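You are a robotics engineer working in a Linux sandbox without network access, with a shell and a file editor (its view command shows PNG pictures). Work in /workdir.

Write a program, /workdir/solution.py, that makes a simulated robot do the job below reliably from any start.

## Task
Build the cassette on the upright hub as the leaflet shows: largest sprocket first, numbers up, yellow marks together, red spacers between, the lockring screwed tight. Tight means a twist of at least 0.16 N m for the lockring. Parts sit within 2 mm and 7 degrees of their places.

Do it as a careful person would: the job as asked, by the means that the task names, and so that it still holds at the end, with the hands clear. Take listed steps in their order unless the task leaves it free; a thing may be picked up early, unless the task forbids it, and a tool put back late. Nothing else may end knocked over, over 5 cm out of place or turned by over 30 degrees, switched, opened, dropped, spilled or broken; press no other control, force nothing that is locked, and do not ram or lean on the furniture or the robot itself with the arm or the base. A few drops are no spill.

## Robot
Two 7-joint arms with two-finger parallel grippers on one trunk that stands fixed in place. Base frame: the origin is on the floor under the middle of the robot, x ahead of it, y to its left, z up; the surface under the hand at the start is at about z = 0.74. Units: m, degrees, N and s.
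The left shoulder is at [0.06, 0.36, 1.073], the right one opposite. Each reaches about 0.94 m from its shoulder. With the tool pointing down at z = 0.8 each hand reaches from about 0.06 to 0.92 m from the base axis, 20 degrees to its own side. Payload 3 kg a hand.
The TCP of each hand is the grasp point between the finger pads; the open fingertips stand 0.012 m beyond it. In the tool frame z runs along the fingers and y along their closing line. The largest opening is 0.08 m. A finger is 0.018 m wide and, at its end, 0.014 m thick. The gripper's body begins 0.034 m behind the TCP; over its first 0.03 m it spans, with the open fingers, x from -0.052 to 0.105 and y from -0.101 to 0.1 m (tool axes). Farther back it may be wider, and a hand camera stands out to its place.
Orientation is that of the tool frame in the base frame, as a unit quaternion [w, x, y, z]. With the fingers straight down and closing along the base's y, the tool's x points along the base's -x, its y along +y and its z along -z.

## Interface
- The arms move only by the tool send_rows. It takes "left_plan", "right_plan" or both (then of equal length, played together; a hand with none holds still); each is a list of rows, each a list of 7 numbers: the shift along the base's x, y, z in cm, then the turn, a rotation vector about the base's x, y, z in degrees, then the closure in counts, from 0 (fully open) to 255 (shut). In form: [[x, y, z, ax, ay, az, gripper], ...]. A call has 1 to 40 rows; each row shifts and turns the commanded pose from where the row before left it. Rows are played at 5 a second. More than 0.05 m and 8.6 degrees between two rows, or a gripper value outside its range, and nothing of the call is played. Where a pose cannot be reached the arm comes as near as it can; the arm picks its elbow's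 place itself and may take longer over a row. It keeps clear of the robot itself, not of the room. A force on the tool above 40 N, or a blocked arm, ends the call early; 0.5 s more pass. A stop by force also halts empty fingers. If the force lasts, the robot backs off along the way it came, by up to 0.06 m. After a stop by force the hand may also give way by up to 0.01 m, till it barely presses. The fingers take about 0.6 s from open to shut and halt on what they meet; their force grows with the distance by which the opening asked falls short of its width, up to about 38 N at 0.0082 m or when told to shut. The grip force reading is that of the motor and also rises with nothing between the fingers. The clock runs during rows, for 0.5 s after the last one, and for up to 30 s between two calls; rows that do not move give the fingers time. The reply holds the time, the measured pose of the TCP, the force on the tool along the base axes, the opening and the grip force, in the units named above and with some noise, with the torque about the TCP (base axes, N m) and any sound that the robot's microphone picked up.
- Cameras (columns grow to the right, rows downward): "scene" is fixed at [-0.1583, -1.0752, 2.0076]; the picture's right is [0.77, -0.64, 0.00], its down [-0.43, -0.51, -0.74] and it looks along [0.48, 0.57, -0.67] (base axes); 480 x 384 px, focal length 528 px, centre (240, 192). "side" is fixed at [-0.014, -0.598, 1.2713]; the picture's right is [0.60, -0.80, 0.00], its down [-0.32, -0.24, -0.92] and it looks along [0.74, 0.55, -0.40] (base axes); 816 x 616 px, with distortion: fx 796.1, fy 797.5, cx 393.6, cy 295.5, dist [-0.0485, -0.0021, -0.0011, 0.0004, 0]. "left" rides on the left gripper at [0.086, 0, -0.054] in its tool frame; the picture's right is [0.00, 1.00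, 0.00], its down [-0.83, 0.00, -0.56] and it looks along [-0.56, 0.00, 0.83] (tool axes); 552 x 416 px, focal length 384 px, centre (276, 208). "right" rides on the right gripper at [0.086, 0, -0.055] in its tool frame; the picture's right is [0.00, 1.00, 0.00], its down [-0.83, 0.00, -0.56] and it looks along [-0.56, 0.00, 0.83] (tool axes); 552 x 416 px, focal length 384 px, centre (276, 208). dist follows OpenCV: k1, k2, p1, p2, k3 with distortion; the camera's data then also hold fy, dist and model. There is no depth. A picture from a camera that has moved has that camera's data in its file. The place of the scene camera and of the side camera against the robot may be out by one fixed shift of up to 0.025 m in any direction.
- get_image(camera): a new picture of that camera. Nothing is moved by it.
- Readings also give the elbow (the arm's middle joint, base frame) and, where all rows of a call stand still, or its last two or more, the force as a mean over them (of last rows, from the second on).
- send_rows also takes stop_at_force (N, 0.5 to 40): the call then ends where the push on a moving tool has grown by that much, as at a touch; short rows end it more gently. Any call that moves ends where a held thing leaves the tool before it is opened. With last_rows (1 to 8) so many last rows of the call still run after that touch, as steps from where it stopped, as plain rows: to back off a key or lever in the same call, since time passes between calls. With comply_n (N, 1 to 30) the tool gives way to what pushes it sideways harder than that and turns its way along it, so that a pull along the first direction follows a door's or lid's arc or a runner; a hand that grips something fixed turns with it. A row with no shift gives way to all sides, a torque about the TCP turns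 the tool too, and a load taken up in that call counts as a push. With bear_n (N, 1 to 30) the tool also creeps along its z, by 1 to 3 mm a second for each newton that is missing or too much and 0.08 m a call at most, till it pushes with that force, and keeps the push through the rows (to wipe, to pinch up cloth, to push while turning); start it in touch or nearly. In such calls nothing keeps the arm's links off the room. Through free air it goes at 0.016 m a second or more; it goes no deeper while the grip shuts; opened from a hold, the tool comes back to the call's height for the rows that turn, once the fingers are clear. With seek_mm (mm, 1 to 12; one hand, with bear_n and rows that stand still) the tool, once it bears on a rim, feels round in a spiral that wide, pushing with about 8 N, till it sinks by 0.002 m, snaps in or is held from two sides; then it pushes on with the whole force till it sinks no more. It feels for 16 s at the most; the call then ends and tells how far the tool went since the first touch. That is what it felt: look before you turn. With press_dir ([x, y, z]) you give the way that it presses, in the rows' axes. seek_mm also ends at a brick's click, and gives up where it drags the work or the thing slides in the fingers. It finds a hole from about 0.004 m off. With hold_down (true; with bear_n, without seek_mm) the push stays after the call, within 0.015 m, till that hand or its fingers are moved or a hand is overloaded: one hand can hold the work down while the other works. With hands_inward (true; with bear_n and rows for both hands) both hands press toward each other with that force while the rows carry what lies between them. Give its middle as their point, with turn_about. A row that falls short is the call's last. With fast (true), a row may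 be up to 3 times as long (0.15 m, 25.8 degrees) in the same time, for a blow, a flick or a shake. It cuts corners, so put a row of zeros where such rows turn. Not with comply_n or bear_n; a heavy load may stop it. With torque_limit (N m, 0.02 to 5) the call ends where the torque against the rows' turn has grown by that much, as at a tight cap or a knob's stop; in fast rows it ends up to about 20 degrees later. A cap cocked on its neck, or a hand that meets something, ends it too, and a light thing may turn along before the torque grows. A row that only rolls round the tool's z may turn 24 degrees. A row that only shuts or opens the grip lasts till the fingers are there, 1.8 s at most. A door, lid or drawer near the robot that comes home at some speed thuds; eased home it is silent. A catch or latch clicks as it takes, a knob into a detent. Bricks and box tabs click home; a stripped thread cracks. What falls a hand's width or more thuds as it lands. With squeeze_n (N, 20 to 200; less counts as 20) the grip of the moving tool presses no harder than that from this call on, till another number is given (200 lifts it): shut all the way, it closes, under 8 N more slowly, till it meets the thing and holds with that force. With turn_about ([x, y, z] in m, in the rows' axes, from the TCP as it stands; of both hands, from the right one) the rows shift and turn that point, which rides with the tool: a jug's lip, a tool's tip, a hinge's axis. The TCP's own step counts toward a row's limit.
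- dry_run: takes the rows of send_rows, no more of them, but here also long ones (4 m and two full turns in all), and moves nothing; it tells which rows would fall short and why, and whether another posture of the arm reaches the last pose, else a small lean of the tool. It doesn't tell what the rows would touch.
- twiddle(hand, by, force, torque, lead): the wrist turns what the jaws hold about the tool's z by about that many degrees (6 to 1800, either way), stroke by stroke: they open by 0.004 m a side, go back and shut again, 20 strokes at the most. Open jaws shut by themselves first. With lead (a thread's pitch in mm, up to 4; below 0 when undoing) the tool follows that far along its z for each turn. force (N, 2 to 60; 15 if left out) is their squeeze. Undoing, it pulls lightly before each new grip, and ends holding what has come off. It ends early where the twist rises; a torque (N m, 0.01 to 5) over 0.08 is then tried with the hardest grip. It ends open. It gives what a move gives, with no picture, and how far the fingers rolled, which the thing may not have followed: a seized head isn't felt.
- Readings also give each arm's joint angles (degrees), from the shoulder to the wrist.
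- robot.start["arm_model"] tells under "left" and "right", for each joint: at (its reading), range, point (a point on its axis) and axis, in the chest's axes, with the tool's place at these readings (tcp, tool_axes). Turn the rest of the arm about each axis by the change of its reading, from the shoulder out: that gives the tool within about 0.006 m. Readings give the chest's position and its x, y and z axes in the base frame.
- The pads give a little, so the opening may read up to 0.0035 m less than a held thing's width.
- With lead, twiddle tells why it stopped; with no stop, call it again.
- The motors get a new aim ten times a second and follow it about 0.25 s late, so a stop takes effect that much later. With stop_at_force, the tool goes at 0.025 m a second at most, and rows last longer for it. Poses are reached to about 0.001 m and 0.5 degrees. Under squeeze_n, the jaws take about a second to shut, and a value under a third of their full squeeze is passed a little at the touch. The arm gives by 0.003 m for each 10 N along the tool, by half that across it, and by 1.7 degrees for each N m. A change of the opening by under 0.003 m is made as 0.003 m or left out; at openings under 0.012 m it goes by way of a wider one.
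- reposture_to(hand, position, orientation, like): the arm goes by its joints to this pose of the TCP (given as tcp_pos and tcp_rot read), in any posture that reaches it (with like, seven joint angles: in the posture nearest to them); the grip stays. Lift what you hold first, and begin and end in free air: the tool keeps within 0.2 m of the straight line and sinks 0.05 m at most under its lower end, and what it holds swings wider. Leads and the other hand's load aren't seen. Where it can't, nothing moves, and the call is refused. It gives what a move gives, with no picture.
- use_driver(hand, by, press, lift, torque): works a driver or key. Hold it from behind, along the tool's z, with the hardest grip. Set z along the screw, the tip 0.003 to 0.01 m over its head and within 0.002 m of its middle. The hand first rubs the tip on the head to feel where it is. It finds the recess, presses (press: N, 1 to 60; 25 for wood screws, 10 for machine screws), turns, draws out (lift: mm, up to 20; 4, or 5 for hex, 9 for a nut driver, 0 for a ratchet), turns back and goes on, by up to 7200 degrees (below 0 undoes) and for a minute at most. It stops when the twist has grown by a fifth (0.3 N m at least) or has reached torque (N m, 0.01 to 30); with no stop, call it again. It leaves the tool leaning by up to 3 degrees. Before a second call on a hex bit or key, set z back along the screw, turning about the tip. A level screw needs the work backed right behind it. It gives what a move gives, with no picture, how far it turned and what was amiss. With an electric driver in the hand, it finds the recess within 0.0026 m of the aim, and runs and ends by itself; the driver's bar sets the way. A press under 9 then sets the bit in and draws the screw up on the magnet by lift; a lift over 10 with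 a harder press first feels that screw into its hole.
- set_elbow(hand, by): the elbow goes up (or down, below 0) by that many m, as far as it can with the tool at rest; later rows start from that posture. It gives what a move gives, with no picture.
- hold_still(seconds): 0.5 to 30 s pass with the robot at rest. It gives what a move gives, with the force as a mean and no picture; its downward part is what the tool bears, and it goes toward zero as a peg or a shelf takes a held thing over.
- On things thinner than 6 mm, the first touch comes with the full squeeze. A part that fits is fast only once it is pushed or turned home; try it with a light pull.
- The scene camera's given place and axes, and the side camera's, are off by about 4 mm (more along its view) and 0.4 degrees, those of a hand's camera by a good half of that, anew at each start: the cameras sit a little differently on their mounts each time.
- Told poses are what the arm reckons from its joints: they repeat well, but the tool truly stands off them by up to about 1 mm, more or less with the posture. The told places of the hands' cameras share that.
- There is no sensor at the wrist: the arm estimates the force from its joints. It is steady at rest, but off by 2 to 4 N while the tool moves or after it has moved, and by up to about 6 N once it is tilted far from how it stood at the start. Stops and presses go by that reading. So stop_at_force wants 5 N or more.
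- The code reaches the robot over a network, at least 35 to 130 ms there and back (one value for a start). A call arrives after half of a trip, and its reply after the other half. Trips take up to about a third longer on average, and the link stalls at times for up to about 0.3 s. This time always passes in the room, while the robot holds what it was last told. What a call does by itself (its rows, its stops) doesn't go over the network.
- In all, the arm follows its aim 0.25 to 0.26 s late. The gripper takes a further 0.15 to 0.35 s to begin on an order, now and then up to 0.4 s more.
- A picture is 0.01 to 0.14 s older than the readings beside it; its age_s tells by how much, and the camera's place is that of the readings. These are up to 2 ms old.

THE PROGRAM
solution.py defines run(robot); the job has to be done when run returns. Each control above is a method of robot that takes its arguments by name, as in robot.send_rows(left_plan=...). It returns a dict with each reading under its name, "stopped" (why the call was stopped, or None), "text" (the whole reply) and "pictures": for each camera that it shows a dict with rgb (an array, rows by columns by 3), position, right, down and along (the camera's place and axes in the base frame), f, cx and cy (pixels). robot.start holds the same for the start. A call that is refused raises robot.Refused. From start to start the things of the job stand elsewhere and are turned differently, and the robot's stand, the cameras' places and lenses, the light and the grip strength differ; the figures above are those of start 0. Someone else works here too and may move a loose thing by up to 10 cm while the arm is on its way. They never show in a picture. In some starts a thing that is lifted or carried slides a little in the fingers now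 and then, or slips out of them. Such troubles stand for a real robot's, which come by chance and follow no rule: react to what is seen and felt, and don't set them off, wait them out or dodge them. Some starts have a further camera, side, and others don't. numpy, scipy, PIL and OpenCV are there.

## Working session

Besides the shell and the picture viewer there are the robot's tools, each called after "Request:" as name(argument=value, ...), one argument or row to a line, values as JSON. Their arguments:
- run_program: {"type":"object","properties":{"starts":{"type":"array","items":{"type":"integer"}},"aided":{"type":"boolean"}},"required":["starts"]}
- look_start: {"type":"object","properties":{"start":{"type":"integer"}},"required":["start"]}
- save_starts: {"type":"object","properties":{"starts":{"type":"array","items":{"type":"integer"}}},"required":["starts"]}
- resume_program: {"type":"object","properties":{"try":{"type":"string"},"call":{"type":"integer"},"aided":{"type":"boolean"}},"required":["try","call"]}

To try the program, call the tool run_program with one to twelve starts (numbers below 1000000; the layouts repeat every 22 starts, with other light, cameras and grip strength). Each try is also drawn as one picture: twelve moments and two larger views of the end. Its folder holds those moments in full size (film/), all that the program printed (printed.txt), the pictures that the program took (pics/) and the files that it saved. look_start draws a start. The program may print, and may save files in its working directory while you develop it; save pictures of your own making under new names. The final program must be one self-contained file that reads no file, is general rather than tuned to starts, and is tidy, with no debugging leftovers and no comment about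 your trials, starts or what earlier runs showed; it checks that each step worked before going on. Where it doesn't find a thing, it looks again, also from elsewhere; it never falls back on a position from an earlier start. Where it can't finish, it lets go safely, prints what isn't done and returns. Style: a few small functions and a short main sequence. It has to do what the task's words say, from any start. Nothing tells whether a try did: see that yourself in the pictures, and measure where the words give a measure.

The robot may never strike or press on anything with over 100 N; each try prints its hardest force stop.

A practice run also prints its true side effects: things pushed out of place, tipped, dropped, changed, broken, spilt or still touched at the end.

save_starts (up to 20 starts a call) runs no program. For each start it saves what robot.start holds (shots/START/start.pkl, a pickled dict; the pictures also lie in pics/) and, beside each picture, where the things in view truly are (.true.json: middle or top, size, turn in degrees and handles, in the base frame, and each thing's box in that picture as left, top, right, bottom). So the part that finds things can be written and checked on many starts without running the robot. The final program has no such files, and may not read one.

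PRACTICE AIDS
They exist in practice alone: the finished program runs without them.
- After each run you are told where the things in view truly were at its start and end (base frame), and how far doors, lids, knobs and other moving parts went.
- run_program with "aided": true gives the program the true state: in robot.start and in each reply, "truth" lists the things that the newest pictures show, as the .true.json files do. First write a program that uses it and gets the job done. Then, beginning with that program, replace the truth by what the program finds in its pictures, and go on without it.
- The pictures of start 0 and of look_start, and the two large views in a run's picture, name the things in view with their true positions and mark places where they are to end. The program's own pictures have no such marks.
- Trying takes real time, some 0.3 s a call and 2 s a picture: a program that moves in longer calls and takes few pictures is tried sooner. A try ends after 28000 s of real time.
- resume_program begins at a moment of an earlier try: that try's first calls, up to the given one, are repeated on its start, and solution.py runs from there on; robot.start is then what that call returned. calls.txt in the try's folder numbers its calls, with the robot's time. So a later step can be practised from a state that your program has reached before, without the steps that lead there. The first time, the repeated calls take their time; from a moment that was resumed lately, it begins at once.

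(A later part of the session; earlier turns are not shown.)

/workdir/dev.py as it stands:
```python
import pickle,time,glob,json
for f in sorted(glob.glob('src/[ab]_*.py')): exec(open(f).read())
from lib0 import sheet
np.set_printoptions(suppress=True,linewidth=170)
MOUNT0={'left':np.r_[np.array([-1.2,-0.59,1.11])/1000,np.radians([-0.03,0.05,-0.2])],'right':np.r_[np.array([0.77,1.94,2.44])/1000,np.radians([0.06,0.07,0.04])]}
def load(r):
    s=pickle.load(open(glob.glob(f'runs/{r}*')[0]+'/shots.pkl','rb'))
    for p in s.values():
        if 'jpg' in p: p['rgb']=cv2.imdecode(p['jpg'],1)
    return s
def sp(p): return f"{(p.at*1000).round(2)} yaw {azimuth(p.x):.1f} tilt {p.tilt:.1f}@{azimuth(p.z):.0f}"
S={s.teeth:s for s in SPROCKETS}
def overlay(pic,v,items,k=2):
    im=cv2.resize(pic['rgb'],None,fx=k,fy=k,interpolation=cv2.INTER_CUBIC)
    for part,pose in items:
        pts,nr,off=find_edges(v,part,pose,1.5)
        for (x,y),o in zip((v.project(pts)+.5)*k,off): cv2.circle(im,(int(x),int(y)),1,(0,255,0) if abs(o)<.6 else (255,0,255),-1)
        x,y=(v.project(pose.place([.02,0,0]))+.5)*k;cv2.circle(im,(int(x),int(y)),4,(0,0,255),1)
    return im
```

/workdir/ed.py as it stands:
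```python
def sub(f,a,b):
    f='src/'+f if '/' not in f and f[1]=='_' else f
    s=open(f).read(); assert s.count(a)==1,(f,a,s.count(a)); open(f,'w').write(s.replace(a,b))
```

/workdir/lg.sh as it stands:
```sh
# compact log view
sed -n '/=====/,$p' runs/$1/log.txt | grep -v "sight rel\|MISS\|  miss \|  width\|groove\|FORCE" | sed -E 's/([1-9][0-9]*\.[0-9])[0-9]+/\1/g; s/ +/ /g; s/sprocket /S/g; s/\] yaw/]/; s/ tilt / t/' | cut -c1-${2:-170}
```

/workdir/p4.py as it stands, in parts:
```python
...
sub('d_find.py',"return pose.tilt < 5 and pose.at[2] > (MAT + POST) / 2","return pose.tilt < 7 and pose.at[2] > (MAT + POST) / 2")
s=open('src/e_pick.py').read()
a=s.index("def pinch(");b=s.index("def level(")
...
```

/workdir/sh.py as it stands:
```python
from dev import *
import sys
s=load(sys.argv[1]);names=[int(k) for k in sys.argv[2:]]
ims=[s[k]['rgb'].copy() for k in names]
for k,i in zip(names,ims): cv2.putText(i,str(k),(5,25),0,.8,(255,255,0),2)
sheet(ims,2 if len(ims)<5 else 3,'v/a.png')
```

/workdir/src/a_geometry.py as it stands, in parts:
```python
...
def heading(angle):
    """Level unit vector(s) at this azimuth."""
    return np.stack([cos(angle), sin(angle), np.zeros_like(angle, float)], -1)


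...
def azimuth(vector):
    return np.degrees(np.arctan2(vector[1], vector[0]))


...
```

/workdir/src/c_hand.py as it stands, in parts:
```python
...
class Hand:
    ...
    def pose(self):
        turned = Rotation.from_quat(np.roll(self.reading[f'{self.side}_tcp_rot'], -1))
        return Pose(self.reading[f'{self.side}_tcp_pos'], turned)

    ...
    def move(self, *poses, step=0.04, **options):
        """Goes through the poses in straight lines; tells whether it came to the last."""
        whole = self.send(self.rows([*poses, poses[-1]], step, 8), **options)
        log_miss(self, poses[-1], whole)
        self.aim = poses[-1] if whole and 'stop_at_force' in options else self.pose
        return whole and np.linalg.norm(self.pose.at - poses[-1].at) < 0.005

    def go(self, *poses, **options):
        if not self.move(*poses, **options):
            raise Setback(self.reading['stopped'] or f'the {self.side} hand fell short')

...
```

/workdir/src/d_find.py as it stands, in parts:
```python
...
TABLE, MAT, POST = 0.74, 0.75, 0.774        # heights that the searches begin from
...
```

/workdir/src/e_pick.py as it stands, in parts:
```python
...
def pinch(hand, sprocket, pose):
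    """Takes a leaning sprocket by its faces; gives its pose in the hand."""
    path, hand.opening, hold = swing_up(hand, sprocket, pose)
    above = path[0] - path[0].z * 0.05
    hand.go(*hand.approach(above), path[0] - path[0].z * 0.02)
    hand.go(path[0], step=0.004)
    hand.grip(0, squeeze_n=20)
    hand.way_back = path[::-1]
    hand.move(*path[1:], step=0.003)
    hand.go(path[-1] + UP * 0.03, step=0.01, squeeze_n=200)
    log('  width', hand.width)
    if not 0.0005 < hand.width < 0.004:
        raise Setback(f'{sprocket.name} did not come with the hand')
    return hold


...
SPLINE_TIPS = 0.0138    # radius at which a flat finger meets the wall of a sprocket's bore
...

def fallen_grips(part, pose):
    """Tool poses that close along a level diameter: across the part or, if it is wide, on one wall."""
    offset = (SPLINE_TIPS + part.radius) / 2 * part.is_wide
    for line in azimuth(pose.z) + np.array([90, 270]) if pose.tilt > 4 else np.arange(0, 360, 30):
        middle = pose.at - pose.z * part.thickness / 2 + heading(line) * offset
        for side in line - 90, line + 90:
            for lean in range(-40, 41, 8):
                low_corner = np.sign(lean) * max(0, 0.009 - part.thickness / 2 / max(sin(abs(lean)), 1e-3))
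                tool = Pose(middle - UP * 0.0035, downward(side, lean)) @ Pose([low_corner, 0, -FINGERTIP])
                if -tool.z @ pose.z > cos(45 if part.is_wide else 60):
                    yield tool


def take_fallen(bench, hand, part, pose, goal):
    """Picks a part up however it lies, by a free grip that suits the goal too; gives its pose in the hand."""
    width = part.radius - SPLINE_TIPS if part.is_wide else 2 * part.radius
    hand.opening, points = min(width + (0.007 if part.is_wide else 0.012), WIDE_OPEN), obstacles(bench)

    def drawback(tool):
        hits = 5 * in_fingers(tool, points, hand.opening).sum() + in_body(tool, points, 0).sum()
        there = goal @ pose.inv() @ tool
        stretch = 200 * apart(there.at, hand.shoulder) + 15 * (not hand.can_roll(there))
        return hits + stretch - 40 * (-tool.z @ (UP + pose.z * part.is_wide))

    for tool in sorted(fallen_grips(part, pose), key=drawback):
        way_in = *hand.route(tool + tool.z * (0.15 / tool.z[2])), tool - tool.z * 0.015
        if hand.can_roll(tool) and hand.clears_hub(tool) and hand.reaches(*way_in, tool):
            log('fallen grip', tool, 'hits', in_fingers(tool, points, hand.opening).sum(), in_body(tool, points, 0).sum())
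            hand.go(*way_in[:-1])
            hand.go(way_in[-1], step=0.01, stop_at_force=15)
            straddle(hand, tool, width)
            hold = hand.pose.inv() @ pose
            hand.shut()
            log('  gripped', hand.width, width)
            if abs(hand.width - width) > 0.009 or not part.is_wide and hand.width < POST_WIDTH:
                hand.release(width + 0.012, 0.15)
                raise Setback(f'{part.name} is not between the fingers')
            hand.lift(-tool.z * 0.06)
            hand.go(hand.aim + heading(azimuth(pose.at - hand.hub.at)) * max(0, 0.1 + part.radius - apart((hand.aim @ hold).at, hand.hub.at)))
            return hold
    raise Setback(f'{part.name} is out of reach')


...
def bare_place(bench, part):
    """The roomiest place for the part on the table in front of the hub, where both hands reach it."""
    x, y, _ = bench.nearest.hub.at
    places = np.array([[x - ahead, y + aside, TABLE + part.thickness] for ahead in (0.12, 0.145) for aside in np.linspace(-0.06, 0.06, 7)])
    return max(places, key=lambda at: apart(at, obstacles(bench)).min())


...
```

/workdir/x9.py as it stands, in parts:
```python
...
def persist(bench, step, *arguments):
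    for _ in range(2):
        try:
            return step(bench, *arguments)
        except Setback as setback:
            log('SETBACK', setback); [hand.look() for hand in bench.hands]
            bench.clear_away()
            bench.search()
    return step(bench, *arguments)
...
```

View /workdir/v/a.png

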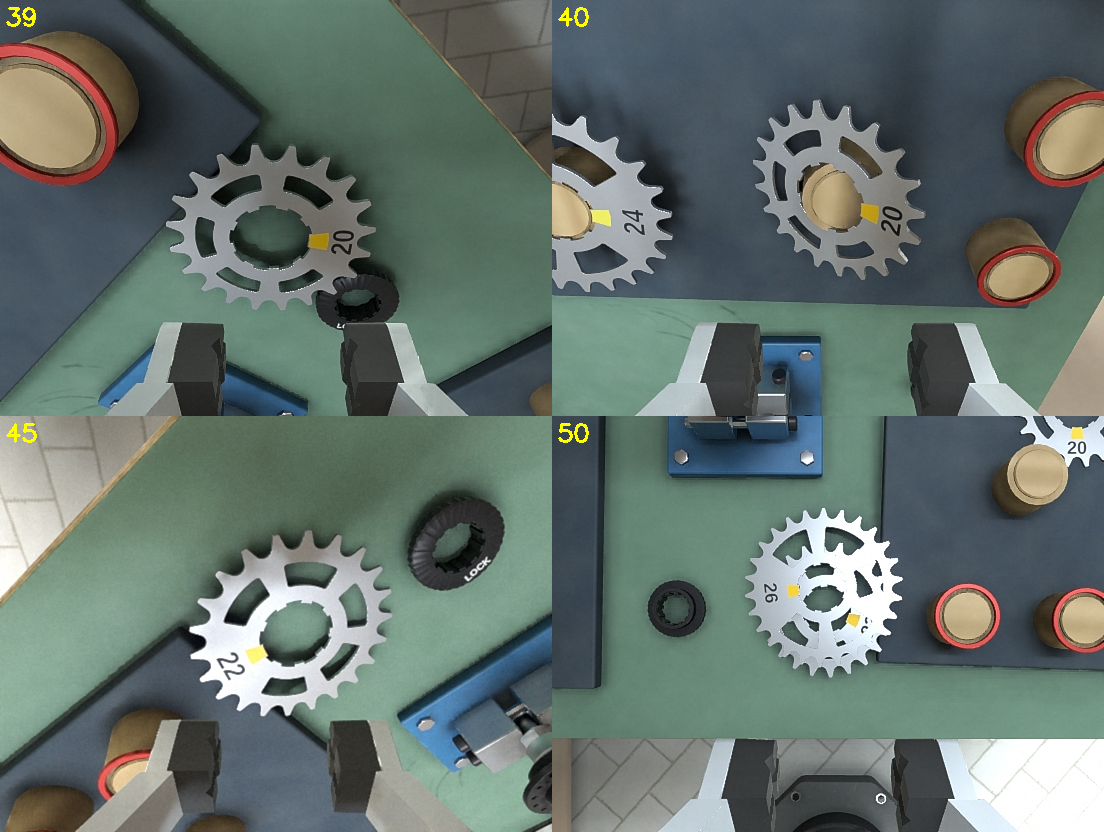

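```bash
cd /workdir && cat > /tmp/e.py <<'EOF'
from ed import sub
sub('src/e_pick.py','''    offset = (SPLINE_TIPS + part.radius) / 2 * part.is_wide
    for line in azimuth(pose.z) + np.array([90, 270]) if pose.tilt > 4 else np.arange(0, 360, 30):
''','''    offset, lines = (SPLINE_TIPS + part.radius) / 2 * part.is_wide, azimuth(pose.z) + np.arange(0, 360, 22.5)
    for line in lines[np.abs(heading(lines) @ pose.z) * grip_width(part) < 0.003]:
''')
sub('src/e_pick.py','''def fallen_grips(part, pose):''','''def grip_width(part):
    return part.radius - SPLINE_TIPS if part.is_wide else 2 * part.radius


def fallen_grips(part, pose):''')
sub('src/e_pick.py','''    width = part.radius - SPLINE_TIPS if part.is_wide else 2 * part.radius
''','''    width = grip_width(part)
''')
sub('src/e_pick.py','''    places = np.array([[x - ahead, y + aside, TABLE + part.thickness] for ahead in (0.12, 0.145) for aside in np.linspace(-0.06, 0.06, 7)])
''','''    places = np.array([[x - ahead, y + aside, TABLE + part.thickness]
                       for ahead in ((0.155,) if part.is_wide else (0.125, 0.155)) for aside in np.linspace(-0.06, 0.06, 7)])
''')
sub('src/e_pick.py','''    hand.go(path[0], step=0.004)
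''','''    hand.move(path[0], step=0.004)
''')
EOF
python /tmp/e.py && sed -i 's/^SEED=.*/SEED=1;WHICH=(0,2,4,6,8);LAST={True:9,False:26}/; s/for _ in range(2):/for _ in range(3):/' x9.py && python mk.py x9.py
```

```text
(no output)
```

Request:
run_program(
  starts=[5,6],
)

```text
start 5: the program ran to its end; ended at 1536 s after 745 calls; force stops 1, the hardest at 40 N; side effects: none; picture: runs/040_start5/film.png
truly, at the start (base frame, m): cassette sprocket middle [0.851, 0.396, 0.775], turned -75.0 degrees; cassette sprocket middle [0.832, 0.238, 0.775], turned -75.0 degrees; cassette sprocket middle [0.73, 0.439, 0.775], turned -96.0 degrees; cassette sprocket middle [0.717, 0.334, 0.775], turned -112.0 degrees; cassette sprocket middle [0.704, 0.223, 0.775], turned -128.0 degrees; spacer ring middle [0.632, 0.445, 0.775], turned -97.0 degrees; spacer ring middle [0.623, 0.371, 0.775], turned -97.0 degrees; spacer ring middle [0.614, 0.296, 0.775], turned -97.0 degrees; spacer ring middle [0.605, 0.222, 0.775], turned -97.0 degrees; cassette sprocket middle [0.844, -0.182, 0.775], turned -93.0 degrees; cassette sprocket middle [0.858, -0.341, 0.775], turned -92.0 degrees; cassette sprocket middle [0.715, -0.203, 0.775], turned -117.0 degrees; cassette sprocket middle [0.733, -0.342, 0.775], turned -117.0 degrees; spacer ring middle [0.619, -0.168, 0.775], turned -85.0 degrees; spacer ring middle [0.626, -0.243, 0.775], turned -85.0 degrees; spacer ring middle [0.632, -0.318, 0.775], turned -85.0 degrees
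truly, at the end (base frame, m): cassette sprocket middle [0.768, 0.035, 0.865], turned -90.0 degrees; cassette sprocket middle [0.768, 0.035, 0.868], turned -89.0 degrees; cassette sprocket middle [0.73, 0.439, 0.775], turned -96.0 degrees; cassette sprocket middle [0.717, 0.334, 0.775], turned -112.0 degrees; cassette sprocket middle [0.705, 0.205, 0.769], turned -85.0 degrees; spacer ring middle [0.632, 0.445, 0.775], turned -97.0 degrees; spacer ring middle [0.623, 0.371, 0.775], turned -97.0 degrees; spacer ring middle [0.614, 0.296, 0.775], turned -97.0 degrees; spacer ring middle [0.605, 0.222, 0.775], turned -97.0 degrees; cassette sprocket middle [0.768, 0.035, 0.867], turned -89.0 degrees; cassette sprocket middle [0.73, -0.113, 0.751], turned -92.0 degrees; cassette sprocket middle [0.717, -0.194, 0.785], turned -124.0 degrees; cassette sprocket middle [0.733, -0.342, 0.775], turned -117.0 degrees; spacer ring middle [0.619, -0.168, 0.775], turned -85.0 degrees; spacer ring middle [0.626, -0.243, 0.775], turned -85.0 degrees; spacer ring middle [0.632, -0.318, 0.775], turned -85.0 degrees

start 6: the program ran to its end; ended at 2147 s after 1056 calls; force stops 0; side effects: none; picture: runs/040_start6/film.png
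truly, at the start (base frame, m): cassette sprocket middle [0.813, 0.377, 0.775], turned -67.0 degrees; cassette sprocket middle [0.818, 0.217, 0.775], turned -67.0 degrees; cassette sprocket middle [0.687, 0.402, 0.775], turned -87.0 degrees; cassette sprocket middle [0.691, 0.296, 0.775], turned -103.0 degrees; cassette sprocket middle [0.694, 0.184, 0.775], turned -119.0 degrees; spacer ring middle [0.59, 0.393, 0.775], turned -88.0 degrees; spacer ring middle [0.592, 0.318, 0.775], turned -88.0 degrees; spacer ring middle [0.594, 0.243, 0.775], turned -88.0 degrees; spacer ring middle [0.596, 0.168, 0.775], turned -88.0 degrees; cassette sprocket middle [0.872, -0.217, 0.775], turned -100.0 degrees; cassette sprocket middle [0.868, -0.377, 0.775], turned -98.0 degrees; cassette sprocket middle [0.741, -0.223, 0.775], turned -123.0 degrees; cassette sprocket middle [0.743, -0.364, 0.775], turned -123.0 degrees; spacer ring middle [0.65, -0.179, 0.775], turned -92.0 degrees; spacer ring middle [0.648, -0.253, 0.775], turned -92.0 degrees; spacer ring middle [0.646, -0.328, 0.775], turned -92.0 degrees
truly, at the end (base frame, m): cassette sprocket middle [0.791, 0.104, 0.749], turned -63.0 degrees; cassette sprocket middle [0.811, 0.215, 0.773], turned -63.0 degrees; cassette sprocket middle [0.687, 0.402, 0.775], turned -87.0 degrees; cassette sprocket middle [0.691, 0.296, 0.775], turned -103.0 degrees; cassette sprocket middle [0.721, 0.188, 0.768], turned -122.0 degrees; spacer ring middle [0.59, 0.393, 0.775], turned -88.0 degrees; spacer ring middle [0.592, 0.318, 0.775], turned -88.0 degrees; spacer ring middle [0.594, 0.243, 0.775], turned -88.0 degrees; spacer ring middle [0.596, 0.168, 0.775], turned -88.0 degrees; cassette sprocket middle [0.873, -0.217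, 0.775], turned -100.0 degrees; cassette sprocket middle [0.768, -0.015, 0.865], turned -90.0 degrees; cassette sprocket middle [0.768, -0.015, 0.867], turned -90.0 degrees; cassette sprocket middle [0.744, -0.363, 0.775], turned -123.0 degrees; spacer ring middle [0.651, -0.178, 0.775], turned -92.0 degrees; spacer ring middle [0.649, -0.253, 0.775], turned -92.0 degrees; spacer ring middle [0.647, -0.328, 0.775], turned -92.0 degrees
```

```bash
cd /workdir && cat > l2.sh <<'EOF'
sh lg.sh $1 ${2:-130} | grep -v "None\|SEAT.* 0.0[0-9]*$" | sed -E 's/(\[[0-9]+\]){6,}/[..]/; s/\[.lockring \[[^]]*\][^]]*\]$//; s/\.[0-9]+ /  /g; s/ +/ /g' | awk '{k=$0; sub(/^(\[[0-9]+\])+/,"",k); gsub(/[0-9.]+\]$/,"",k); k=substr(k,1,24); if (k!=p) print; p=k}'
EOF
for s in 5 6; do sh l2.sh 040_start$s; echo; done
```

```text
===== S28 [850 394 774 ] -165 t0.1@-130
[35]inspect S28 [850 397 776.6] -165 t0.2@-55 1 [72.2]
[36]inspect S28 [856 399 775.1] -164 t23.0@15 0 [97.1]
 mark off -0 True
DROP left [757 205 960.7] 90 t152.0@-0
SETBACK dropped
[..]survey missing ['S28', 'S14'] 
 suspect S28 [724 148 758.8] -138 t15.7@-92
[45]inspect S28 [723 148 757.8] -138 t15.4@-91 0 [105.1]
===== S28 [723 148 757.8] -138 t15.4@-91
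[47]inspect S28 [723 148 757.8] -138 t15.5@-91 1 [110.9]
fallen grip [686 147 765.8] 89 t172.0@-91 hits 0 0
 gripped 0 0.0453
 to post, t16 twist 0 [829 422 782.3] 43 tilt 164.0@-92
 set down [0 0 3.5]
[48]inspect S28 [860 398 774.8] -180 t22.4@2 1 [89.9]
 mark off 1 True
 reached [-0 -0 -1.4] 0 t0.6@9 release -0.0348
 left t=383 [708 32 894.8] F[0.7, -1.7, -0.4] w0 SEEK [-0.0022, -0.0008, -0.0048] stopped in row 5 (left hand): it sank
 reached [ 2 0 -1 ] -0 t5.5@0 release -0.0348
 reached [ 0 -0 -6 ] 0 t0.3@-28 release -0.0348
[56]SEAT S28 [ 0 0 -0.65] 0 t0 119 1.0
===== S26 [ 858 -341 775.8] 178 t0.2@-134
[57]inspect S26 [ 857 -341 775.9] 178 t0.1@110 1 [134.0]
[58]inspect S26 [ 863 -342 774.3] 179 t24.7@-2 1 [104.9]
 mark off -0 True
DROP right [ 757 -136 990.4] -90 t151.8@-0
SETBACK dropped
[..]survey missing ['S26', 'S20', 'S14'] 
 suspect S14 [706 208 773.5] -174 t37.8@-80
[67]inspect S14 [705 208 771.6] -174 t37.6@-81 1 [127.0]
 suspect S20 [ 714 -203 780.6] 156 t15.0@92
[68]inspect S20 [ 713 -202 780.3] 156 t14.9@92 0 [126.9]
[69]SEAT S26 [-3 0 7.0] 7 t8 180 0.48
SETBACK S26 was not found
[..]survey missing ['S26', 'S20', 'S14'] 
 suspect S14 [707 208 773 ] -174 t37.7@-81
[78]inspect S14 [705 208 771.8] -174 t37.5@-81 1 [130.9]
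 suspect S20 [ 714 -203 780.7] 156 t14.8@92
[79]inspect S20 [ 713 -202 780 ] 156 t15.0@92 0 [144.6]
[80]SEAT S26 [-3 -2 5.6] 3 t8 -147 0.5
SETBACK S26 was not found
[..]survey missing ['S26', 'S20', 'S14'] 
 suspect S14 [706 208 773.5] -174 t37.8@-81
[89]inspect S14 [705 208 771 ] -174 t37.6@-81 1 [118.9]
 suspect S20 [ 713 -203 780.4] 156 t15.0@92
[90]inspect S20 [ 713 -202 780.5] 156 t14.9@92 0 [141.7]
[91]SEAT S26 [-3 0 6.6] 7 t8 175 0.48
GAVE UP S26 S26 was not found
===== S24 [ 843 -182 775.8] 177 t0.1@123
[92]inspect S24 [ 843 -182 775.8] 176 t0.1@106 1 [129.2]
[93]inspect S24 [ 851 -182 774.2] 178 t26.5@0 0 [127.4]
 mark off 1 True
DROP right [ 758 -135 990.2] -89 t151.7@1
SETBACK dropped
[..]survey missing ['S20', 'S14'] ['lockring [607 30 748.3] -0 t3.4@-99', 'S24 [ 740 -108 
 suspect S14 [706 208 773 ] -174 t37.6@-81
[102]inspect S14 [705 208 771.6] -174 t37.6@-81 1 [121.5]
 suspect S20 [ 668 -301 763.9] 14 t51.0@179
[103]inspect S20 [ 680 -315 770.6] -5 t7.6@-80 0 [0.]
[104]inspect S20 [ 668 -326 781.2] -3 t2.5@10 0 [0.]
[105]inspect S20 [ 720 -306 778 ] -7 t51.7@-54 0 [0.]
[106]inspect S20 [ 668 -323 777.4] -1 t10.1@-75 0 [0.]
[107]SEAT S24 [-6 -1 12.1] -1 t14 -173 0.35
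===== S24 [ 740 -108 755.2] 177 t6.2@99
[108]inspect S24 [ 728 -123. 758.3] 128 t0.5@-51 0 [24.4]
[109]inspect S24 [ 740 -108 753 ] 177 t6.1@102 0 [101.3]
fallen grip [ 708 -115 761.5] -78 t180.0@-0 hits 0 0
 gripped 0 0.0372
 to post, t0 twist 0 [ 819 -191 792 ] -75 tilt 174.0@103
 set down [-0 -0 -3 ]
[110]inspect S24 [ 850 -182 774.2] 178 t26.7@-2 0 [115.4]
 mark off -0 True
 reached [ 0 0 -6 ] -0 t0.2@-94 release -0.0188
[114]SEAT S24 [-0 -0 -0 ] 0 t0 -65 0.5
===== S22 [831 239 776 ] -164 t0.2@-147
[115]inspect S22 [830 238 776.5] -164 t0.3@-58 1 [77.2]
[116]inspect S22 [838 241 774.6] -165 t28.7@16 0 [103.8]
 mark off 1 True
DROP left [758 206 990.2] 90 t152.1@1
SETBACK dropped
[..]survey missing ['S22', 'S20', 'S14'] 
 suspect S14 [707 208 773.5] -174 t37.8@-81
[125]inspect S14 [705 208 771.7] -174 t37.5@-81 1 [130.2]
 suspect S22 [835 193 769.0] -5 t19.2@-91
[126]inspect S22 [834 192 767.5] -5 t19.1@-90 0 [0.]
[127]inspect S22 [834 192 768.3] -5 t19.1@-91 0 [0.]
[128]inspect S22 [833 192 767.6] -5 t18.9@-90 0 [0.]
[129]inspect S22 [834 192 767.2] -5 t18.9@-90 0 [0.]
[130]SEAT S22 [-0 -1 25.6] 3 t17 169 0.21
===== S22 [834 192 767.2] -5 t18.9@-90
[131]inspect S22 [834 192 767.8] -5 t19.1@-90 0 [0.]
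[133]inspect S22 [833 192 767.4] -5 t18.9@-90 0 [0.]
[134]inspect S22 [834 192 767.6] -5 t18.7@-90 0 [0.]
fallen grip [803 194. 775 ] 89 t172.0@90 hits 0 0
 gripped 0 0.0332
 to post, t16 twist 0 [864 238 795.8] -81 tilt 163.4@31
 set down [0 0 0.25]
[135]inspect S22 [842 237 774.5] 7 t27.7@-11 0 [0.]
[136]inspect S22 [842 238 774.8] 7 t27.5@-11 0 [0.]
[137]inspect S22 [842 237 774 ] 7 t27.9@-11 0 [0.]
 mark off 164 False
[139]inspect S22 [623 96 742 ] 130 t0.3@-2 1 [128.7]
fallen grip [612 125 750 ] -159 t180.0@0 hits 0 0
 left t=1260 [613 124 752.4] F[-0.4, 0.4, 0.3] w0 stopped in row 1 (left hand): the force on the tool passed its limit 
 gripped 0 0.0332
 to post, t0 twist 0 [808 248 791.3] -109 tilt 179.7@48
 set down [ 0 -0 -3.0]
[140]inspect S22 [838 237 774.8] -179 t28.6@-4 0 [95.8]
 mark off -4 True
 reached [-0 0 -5.9] -0 t0.4@-145 release -0.0172
[144]SEAT S22 [-0 0 -0.34] 0 t0 -167 0.5
SETBACK S20 was not found
[..]survey missing ['S20', 'S14'] 
 suspect S14 [706 205 772.4] -175 t36.3@-87
[153]inspect S14 [705 205 771.1] -175 t36.1@-88 1 [121.3]
SETBACK S20 was not found
[..]survey missing ['S20', 'S14'] 
 suspect S14 [706 205 773.1] -175 t36.2@-87
[162]inspect S14 [705 205 771.2] -175 t36.0@-88 0 [125.4]
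SETBACK S20 was not found
[..]survey missing ['S20', 'S14'] 
 suspect S14 [706 205 773.0] -175 t36.1@-87
[171]inspect S14 [705. 205 771.3] -175 t36.0@-88 1 [127.4]
GAVE UP S20 S20 was not found
END

===== S28 [815 378 775.7] -156 t0.3@172
[35]inspect S28 [812 378 776.4] -156 t0.2@-12 1 [74.1]
[36]inspect S28 [818 380 775.4] -155 t23.1@23 0 [124.3]
 mark off -0 True
DROP left [757 155 932.6] 90 t151.9@1
SETBACK dropped
[..]survey missing ['S22', 'S14'] ['lockring [647 64 748.4] 0 t3.7@163', 'S28 [761 125 752.5
 suspect S14 [729 129 763.9] -15 t25.4@166
[45]inspect S14 [733 108 762.7] -5 t25.8@-160 0 [0.]
[46]inspect S14 [728 120 770.3] -5 t29.3@-170 0 [8.5]
[47]inspect S14 [733 105 766.8] 10 t14.1@-130 0 [0.]
[48]inspect S14 [749 161 752 ] -4 t24.0@123 0 [0.]
[49]SEAT S28 [ 0 2 43 ] -2 t22 -174 0.11
===== S28 [761 125 752.5] -158 t0.2@-153
[50]inspect S28 [760 125 752.6] -158 t0.2@-30 0 [84.2]
fallen grip [725 115 760.3] 105 t180.0@0 hits 0 0
 gripped 0 0.0453
 left t=334 [725 115 819. ] F[-0.2, 0.3, 0.2] w0 stopped in row 15 (left hand): the held thing left the tool
SETBACK stopped in row 15 (left hand): the held thing left the tool; the commanded pose is now the measured one
[..]survey missing ['S22', 'S14'] ['S28 [764 99 751.9] -163 t1.4@-96', 'lockring [648 65 748
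[59]SEAT S28 [-2 -1 55.0] 4 t19 -31 0.1
===== S28 [764 99 751.9] -163 t1.4@-96
[60]inspect S28 [763 99 752.2] -163 t1.2@-96 1 [68.8]
fallen grip [726 102 760.3] 83 t172.0@-96 hits 0 5
 gripped 0 0.0453
 left t=423 [727 103 774.4] F[-0.2, 0.9, 0.8] w0 stopped in row 3 (left hand): the held thing left the tool
SETBACK stopped in row 3 (left hand): the held thing left the tool; the commanded pose is now the measured one
[..]survey missing ['S22', 'S14'] ['S28 [768 105 750.7] -162 t7.8@-89', 'lockring [647 64 74
===== S28 [768 105 750.7] -162 t7.8@-89
[70]inspect S28 [767 104 750.4] -162 t7.6@-87 1 [96.7]
fallen grip [732 115 758.4] 70 t172.0@-109 hits 0 5
 left t=509 [733 115 765.7] F[-0.2, -0.7, 4.6] w0 stopped in row 1 (left hand): the held thing left the tool
 gripped 0 0.0453
GAVE UP S28 S28 is not between the fingers
===== S26 [ 868 -378. 775 ] 172 t0.2@-100
[71]inspect S26 [ 868 -377 775.2] 172 t0.0@-153 1 [129.7]
[72]inspect S26 [ 875 -378 774. ] 172 t24.5@-6 1 [133.4]
 mark off 1 True
DROP right [ 759. -185 990.1] -90 t152.1@-0
SETBACK dropped
[..]survey missing ['S26', 'S22', 'S20', 'S14'] 
 suspect S26 [ 744 -182 769 ] -170 t19.2@115
[81]inspect S26 [ 744 -180 769.3] -170 t19.0@115 0 [133.2]
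 suspect S20 [ 735 -216 774.0] -2 t19.7@126
[82]inspect S20 [ 736 -215 774.0] -2 t19.7@126 0 [0.]
[83]inspect S20 [ 735 -215 774.7] -2 t19.6@126 0 [0.]
[85]inspect S20 [ 736 -215 773.9] -2 t19.6@125 0 [0.]
 suspect S22 [ 714 -178 738.3] 1 t11.9@134
[86]inspect S22 [ 743 -169 727.7] 13 t15.4@-15 0 [37.4]
[87]inspect S22 [ 737 -178 748.2] 0 t15.4@-44 0 [0.]
[88]inspect S22 [ 740 -178 737 ] -1 t17.1@-40 0 [0.73]
[89]inspect S22 [ 742 -176 753.4] -126 t4.1@-11 0 [45.8]
===== S26 [ 744 -180 769.3] -170 t19.0@115
[91]inspect S26 [ 744 -181 769.4] -170 t19.0@115 0 [140.9]
fallen grip [ 714 -197 777.5] -64 t172.0@-65 hits 0 0
 gripped 0 0.0413
 to post, t0 twist 0 [ 841 -393 789.1] -73 tilt 168.7@106
 set down [1 0 0.06]
[92]inspect S26 [ 879 -384 772.7] 173 t23.3@-27 1 [145.1]
 mark off -19 True
SETBACK the right arm cannot change its posture: it found no way there; nothing moved
[..]survey missing ['S26', 'S22', 'S20', 'S14'] 
 suspect S26 [ 877 -383 773.3] 171 t23.6@-23
[101]inspect S26 [ 877 -383 773.1] 171 t23.5@-23 0 [141.5]
 suspect S20 [ 735 -215 773.7] 142 t30.3@130
[102]inspect S20 [ 735 -216 773.1] 142 t30.2@130 0 [75.4]
 suspect S14 [721 189 769.2] 138 t32.3@9
[103]inspect S14 [721 189 769.4] 138 t32.4@9 0 [120.4]
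===== S26 [ 877 -383 773.1] 171 t23.5@-23
[105]inspect S26 [ 877 -383 773.0] 171 t23.5@-23 0 [148.2]
 mark off -13 True
 reached [ 0 -0 -6.3] 0 t0.3@62 release -0.0348
[109]SEAT S26 [-0 0 -0.24] 0 t0 78 0.96
===== S24 [817 219 753.7] -158 t6.6@-21
SETBACK S24 is not where it was
[..]survey missing ['S22', 'S20', 'S14'] 
 suspect S20 [ 736. -216 773.5] 142 t30.3@130
[118]inspect S20 [ 735 -216 772.9] 142 t30.3@130 0 [84.3]
 suspect S14 [ 741 -185 739.9] -9 t28.8@103
[119]inspect S14 [ 745 -207 749.0] 9 t10.0@168 0 [0.]
[120]inspect S14 [ 740 -199 766.5] -158 t40.7@92 0 [88.7]
[121]inspect S14 [ 734 -213 739.5] -2 t10.2@-63 0 [5.7]
[122]inspect S14 [ 723 -203 772.1] 14 t55.6@129 0 [0.86]
[123]SEAT S24 [-2 -2 6.9] 3 t9 -143 0.46
===== S24 [818 219 753.1] 6 t6.9@-32
SETBACK S24 is not where it was
[..]survey missing ['S22', 'S20', 'S14'] 
 suspect S20 [ 736 -216 774.0] 142 t30.3@130
[132]inspect S20 [ 735 -216 773. ] 142 t30.2@130 1 [81.7]
 suspect S14 [722 189 769.9] 138 t32.3@8
[133]inspect S14 [721 189 769.1] 138 t32.5@9 0 [129.2]
[134]SEAT S24 [-1 -4 4.3] 1 t9 -107 0.43
===== S24 [818 219 753.5] -158 t6.3@-22
SETBACK S24 is not where it was
[..]survey missing ['S22', 'S20', 'S14'] 
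 suspect S20 [ 736 -216 773.8] 142 t30.2@130
[143]inspect S20 [ 735 -216 772.9] 142 t30.3@130 0 [81.9]
 suspect S14 [721 189 769.1] 138 t32.2@9
[144]inspect S14 [721 189 769.4] 138 t32.5@9 0 [131.6]
[145]SEAT S24 [-2 -2 7.2] 3 t9 -145 0.46
===== S24 [818 219 753.8] -158 t5.2@-38
GAVE UP S24 S24 is not where it was
SETBACK S22 was not found
[..]survey missing ['S22', 'S20', 'S14'] 
 suspect S22 [810 215 775.0] -151 t28.8@-156
[154]inspect S22 [810 215 774 ] -151 t28.2@-156 1 [74.6]
 suspect S20 [ 736 -215 773.4] 142 t30.2@130
[155]inspect S20 [ 735 -216 772.6] 142 t30.2@130 1 [89.2]
 suspect S14 [722 189 769.8] 138 t32.5@9
[156]inspect S14 [721 189 769.2] 138 t32.5@9 0 [120.9]
===== S22 [810 215 774 ] -151 t28.2@-156
[157]inspect S22 [809 215 774.7] -151 t28.2@-156 1 [77.5]
 left t=1292 [816 192. 820. ] F[-1.0, 0.0, 1.3] w0 an: row 1 (row 1: the arm is stretched; short by 0 m and 0 degre
SETBACK the left hand fell short
[158][159] left t=1293 [814 193. 944.7] F[-2.4, -1.0, 0.3] w0 an: row 4 (row 4: the arm is stretched; short by 0 m an
[..]survey missing ['S22', 'S20', 'S14'] 
 suspect S22 [811 215 775.4] -151 t28.8@-155
[166]inspect S22 [809 215 774.5] -151 t28.2@-156 1 [70.3]
 suspect S20 [ 736 -216 773.4] 142 t30.3@130
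[167]inspect S20 [ 735 -216 773.1] 142 t30.3@130 1 [80.5]
 suspect S14 [ 742 -189 747.0] -9 t29.3@103
[168]inspect S14 [ 745 -206 749.8] 10 t2.5@27 0 [0.]
[169]inspect S14 [ 741 -199 768.0] -178 t40.4@93 0 [18.9]
[170]inspect S14 [ 730 -213 751.8] -4 t7.7@98 0 [2.2]
[171]inspect S14 [ 729 -210 752.0] -0 t5.8@-86 0 [0.]
[172]SEAT S22 [-5 -4 15 ] -7 t16 -150 0.27
===== S22 [809 215 774.5] -151 t28.2@-156
[173]inspect S22 [809 215 775.1] -151 t28.2@-156 1 [75.9]
 left t=1419 [815 193 805. ] F[-0.9, -0.5, 2.0] w0 an: row 3 (row 3: the arm is stretched; short by 0 m and 0 deg
SETBACK the left hand fell short
[174][175] left t=1421 [813 194. 948.4] F[-1.7, -1.2, 2.4] w0 an: row 5 (row 5: the arm is stretched; short by 0 m an
[..]survey missing ['S22', 'S20', 'S14'] 
 suspect S22 [811 215 775.3] -151 t28.8@-156
[182]inspect S22 [809 215 774.8] -151 t28.1@-156 1 [71.1]
 suspect S20 [ 736 -216 773.3] 142 t30.1@130
[183]inspect S20 [ 735 -216 773.0] 142 t30.2@130 0 [74.8]
 suspect S14 [ 742 -188 744.6] -8 t29.2@101
[184]inspect S14 [ 745 -206 750 ] 9 t3.0@89 0 [0.]
[185]inspect S14 [ 741 -199 766.9] -178 t39.9@93 0 [25.3]
[186]inspect S14 [ 731 -213 749.1] -4 t12.2@107 0 [2.5]
[187]inspect S14 [ 727 -214 757. ] 3 t51.2@102 0 [1.9]
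[188]SEAT S22 [-6 1 15.3] 2 t16 172 0.28
===== S22 [809 215 774.8] -151 t28.1@-156
[189]inspect S22 [809 215 775.4] -151 t28.1@-156 1 [72.2]
 left t=1545 [815 192 806.5] F[-2.0, 1.3, 1.1] w0 an: row 3 (row 3: the arm is stretched; short by 0 m and 0 degr
GAVE UP S22 the left hand fell short
 left t=1547 [814. 193 947.3] F[-1.4, 0.8, 2.7] w0 an: row 5 (row 5: the arm is stretched; short by 0 m and 0 degre
===== S20 [ 735 -216 773.0] 142 t30.2@130
[190]inspect S20 [ 735 -216 772 ] 142 t30.3@130 0 [77.7]
[191]inspect S20 [ 742 -206 771.4] 148 t28.5@85 0 [116.6]
[192]inspect S20 [ 755 -209 770.9] 142 t27.0@49 0 [115.2]
 mark off 86 True
DROP right [ 715 -166 970.9] -55 t151.6@35
SETBACK dropped
[..]survey missing ['S14'] ['lockring [648 64 748.4] -0 t5.4@-73', 'S20 [ 804 -151 7
 suspect S14 [721 188 769.6] 138 t32.4@8
[201]inspect S14 [721 189 769.3] 138 t32.5@9 0 [116.9]
[202]SEAT S20 [-10 0 18.2] -9 t20 -179 0.22
===== S20 [ 804 -151 751.9] 1 t0.4@-172
[203]inspect S20 [ 804 -152 751.6] 1 t0.9@137 0 [0.]
[204]inspect S20 [ 804 -151 752.0] 1 t0.1@91 0 [0.]
[205]inspect S20 [ 805 -151 751.6] 1 t0.0@34 0 [0.]
fallen grip [ 832 -146. 759.3] -78 t180.0@-0 hits 0 0
 right t=1715 [ 831 -146 766.9] F[-2.1, -2.0, -0.4] w0 an: row 1 (row 1: the arm is stretched; short by 0 m and 0 
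 gripped 0 0.0292
SETBACK S20 is not between the fingers
[..]survey missing ['S14'] ['lockring [648 65 748.3] -0 t2.1@-73', 'S20 [ 804 -151 7
[214]SEAT S20 [-10 0 17.8] -10 t20 -178 0.27
===== S20 [ 804 -151 751 ] 1 t0.4@85
[215]inspect S20 [ 804 -152 751.3] 1 t0.3@106 0 [0.]
[217]inspect S20 [ 805 -151 751.5] 1 t0.1@-70 0 [0.]
fallen grip [ 831 -142 759.2] -70 t180.0@-0 hits 0 0
 right t=1825 [ 829 -142 762.8] F[-1.0, -0.8, -0.9] w0 an: row 4 (row 4: the arm is stretched; short by 0 m and 0 
 gripped 0 0.0292
SETBACK S20 is not between the fingers
[..]survey missing ['S14'] ['lockring [647 65 748.3] 0 t2.6@142', 'S20 [ 801 -154 75
 suspect S14 [722. 189 769.4] 138 t32.2@9
[226]inspect S14 [721 189. 769 ] 138 t32.5@9 0 [117.4]
[227]SEAT S20 [-3 1 22.0] 10 t20 149 0.21
===== S20 [ 801 -154 751.8] 1 t0.1@177
[228]inspect S20 [ 801 -153 751.4] 1 t0.6@117 0 [0.]
fallen grip [ 830 -151 759.2] -87 t180.0@-0 hits 0 0
 gripped 0 0.0292
 to post, t0 twist 0 [ 719 -225 791.9] 90 tilt 179.9@-102
 set down [ 0 -0 -3.9]
[231]inspect S20 [ 749 -230 772.8] 1 t30.0@-46 0 [0.]
[232]inspect S20 [ 750 -230 773.3] 1 t30.1@-46 0 [0.]
 mark off 136 False
[235]inspect S20 [623 -57 741.2] 10 t0.1@-100 1 [131.6]
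fallen grip [628 -29 748.9] 170 t180.0@0 hits 0 0
 gripped 0 0.0292
 to post, t0 twist 0 [ 739 -252 792.1] -20 tilt 180.0@4
 set down [-0 0 -4.5]
[236]inspect S20 [ 750. -224 773.4] -179 t31.3@-2 0 [108.5]
 mark off -2 True
 reached [-0 0 -5.8] 0 t0.2@160 release -0.0188
[240]SEAT S20 [-0 -0 0.11] 0 t0 53 0.75
END
```

```bash
cd /workdir && cat kin.py; cat > l2.sh <<'EOF'
sh lg.sh $1 ${2:-150} | grep -v "None\|SEAT.* 0.0[0-9]*$" | sed -E 's/(\[[0-9]+\]){6,}/[..]/; s/\[.lockring \[[^]]*\][^]]*\]$//; s/([0-9]{2,})\.[0-9]*/\1/g; s/ +/ /g; s/ \]/]/; s/\[ /[/' | awk '{k=$0; sub(/^(\[[0-9]+\])+/,"",k); k=substr(k,1,14); if (k!=p) print; p=k}'
EOF
python sh.py 040_start5 60 64 66 68 99 148
```

```text
from dev import *
exec(open('src/c_hand.py').read())
st=pickle.load(open('shots/0/start.pkl','rb'))
AM=st['arm_model'];CH=np.array([0,0,1.073])
def fk(side,q):
    m=AM[side];T=Pose(CH);pts=[]
    for a,p,ax,qq in zip(m['at'],m['point'],m['axis'],q):
        pts.append(T.place(p));T=T@Pose([0,0,0]).turned(np.array(ax)/np.linalg.norm(ax),qq-a,np.array(p))
    return T@Pose(m['tcp'],Rotation.from_matrix(np.array(m['tool_axes']).T)),np.array(pts)
def ik(side,goal,q0,fix=None):
    lo,hi=np.array(AM[side]['range']).T
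    def f(q):
        T,_=fk(side,q);e=goal.inv()@T
        return np.r_[e.at*1000,e.rot.as_rotvec()*300,[] if fix is None else [(q[fix[0]]-fix[1])]]
    r=least_squares(f,np.clip(q0,lo+1,hi-1),bounds=(lo,hi));return r.x,np.abs(r.fun).max()
class R: start=st
L,Rt=Hand(R,'left'),Hand(R,'right')
if __name__=='__main__':
    for side,q in(('left',[86.1,95.7,-63.9,91.1,76.3,-27.6,-71.4]),('right',[88.1,99.0,-67.7,99.0,64.3,-25.6,-53.8])):
        T,p=fk(side,q);print(T.at.round(3),'elbow',p[3].round(3),'wrist',p[4].round(3))
    rng=np.random.default_rng(0)
    for h,y in((L,-.065),(L,.085),(Rt,-.085)):
      for A in(-20,-10,0,10,20):
        goal=Pose([.768,y,.89]-heading(A*h.outward)*.05,h.edgewise(A*h.outward,0));out=[]
        for k in range(25):
            lo,hi=np.array(AM[h.side]['range']).T
            q,e=ik(h.side,goal,rng.uniform(lo,hi))
            if e<.05:
                T,p=fk(h.side,q);out.append((round(p[4][2],3),p[3].round(2).tolist(),q.round().tolist()))
        print(h.side,y,A,len(out))
        for o in sorted(out,reverse=True)[::4][:5]:print('   ',*o)
```

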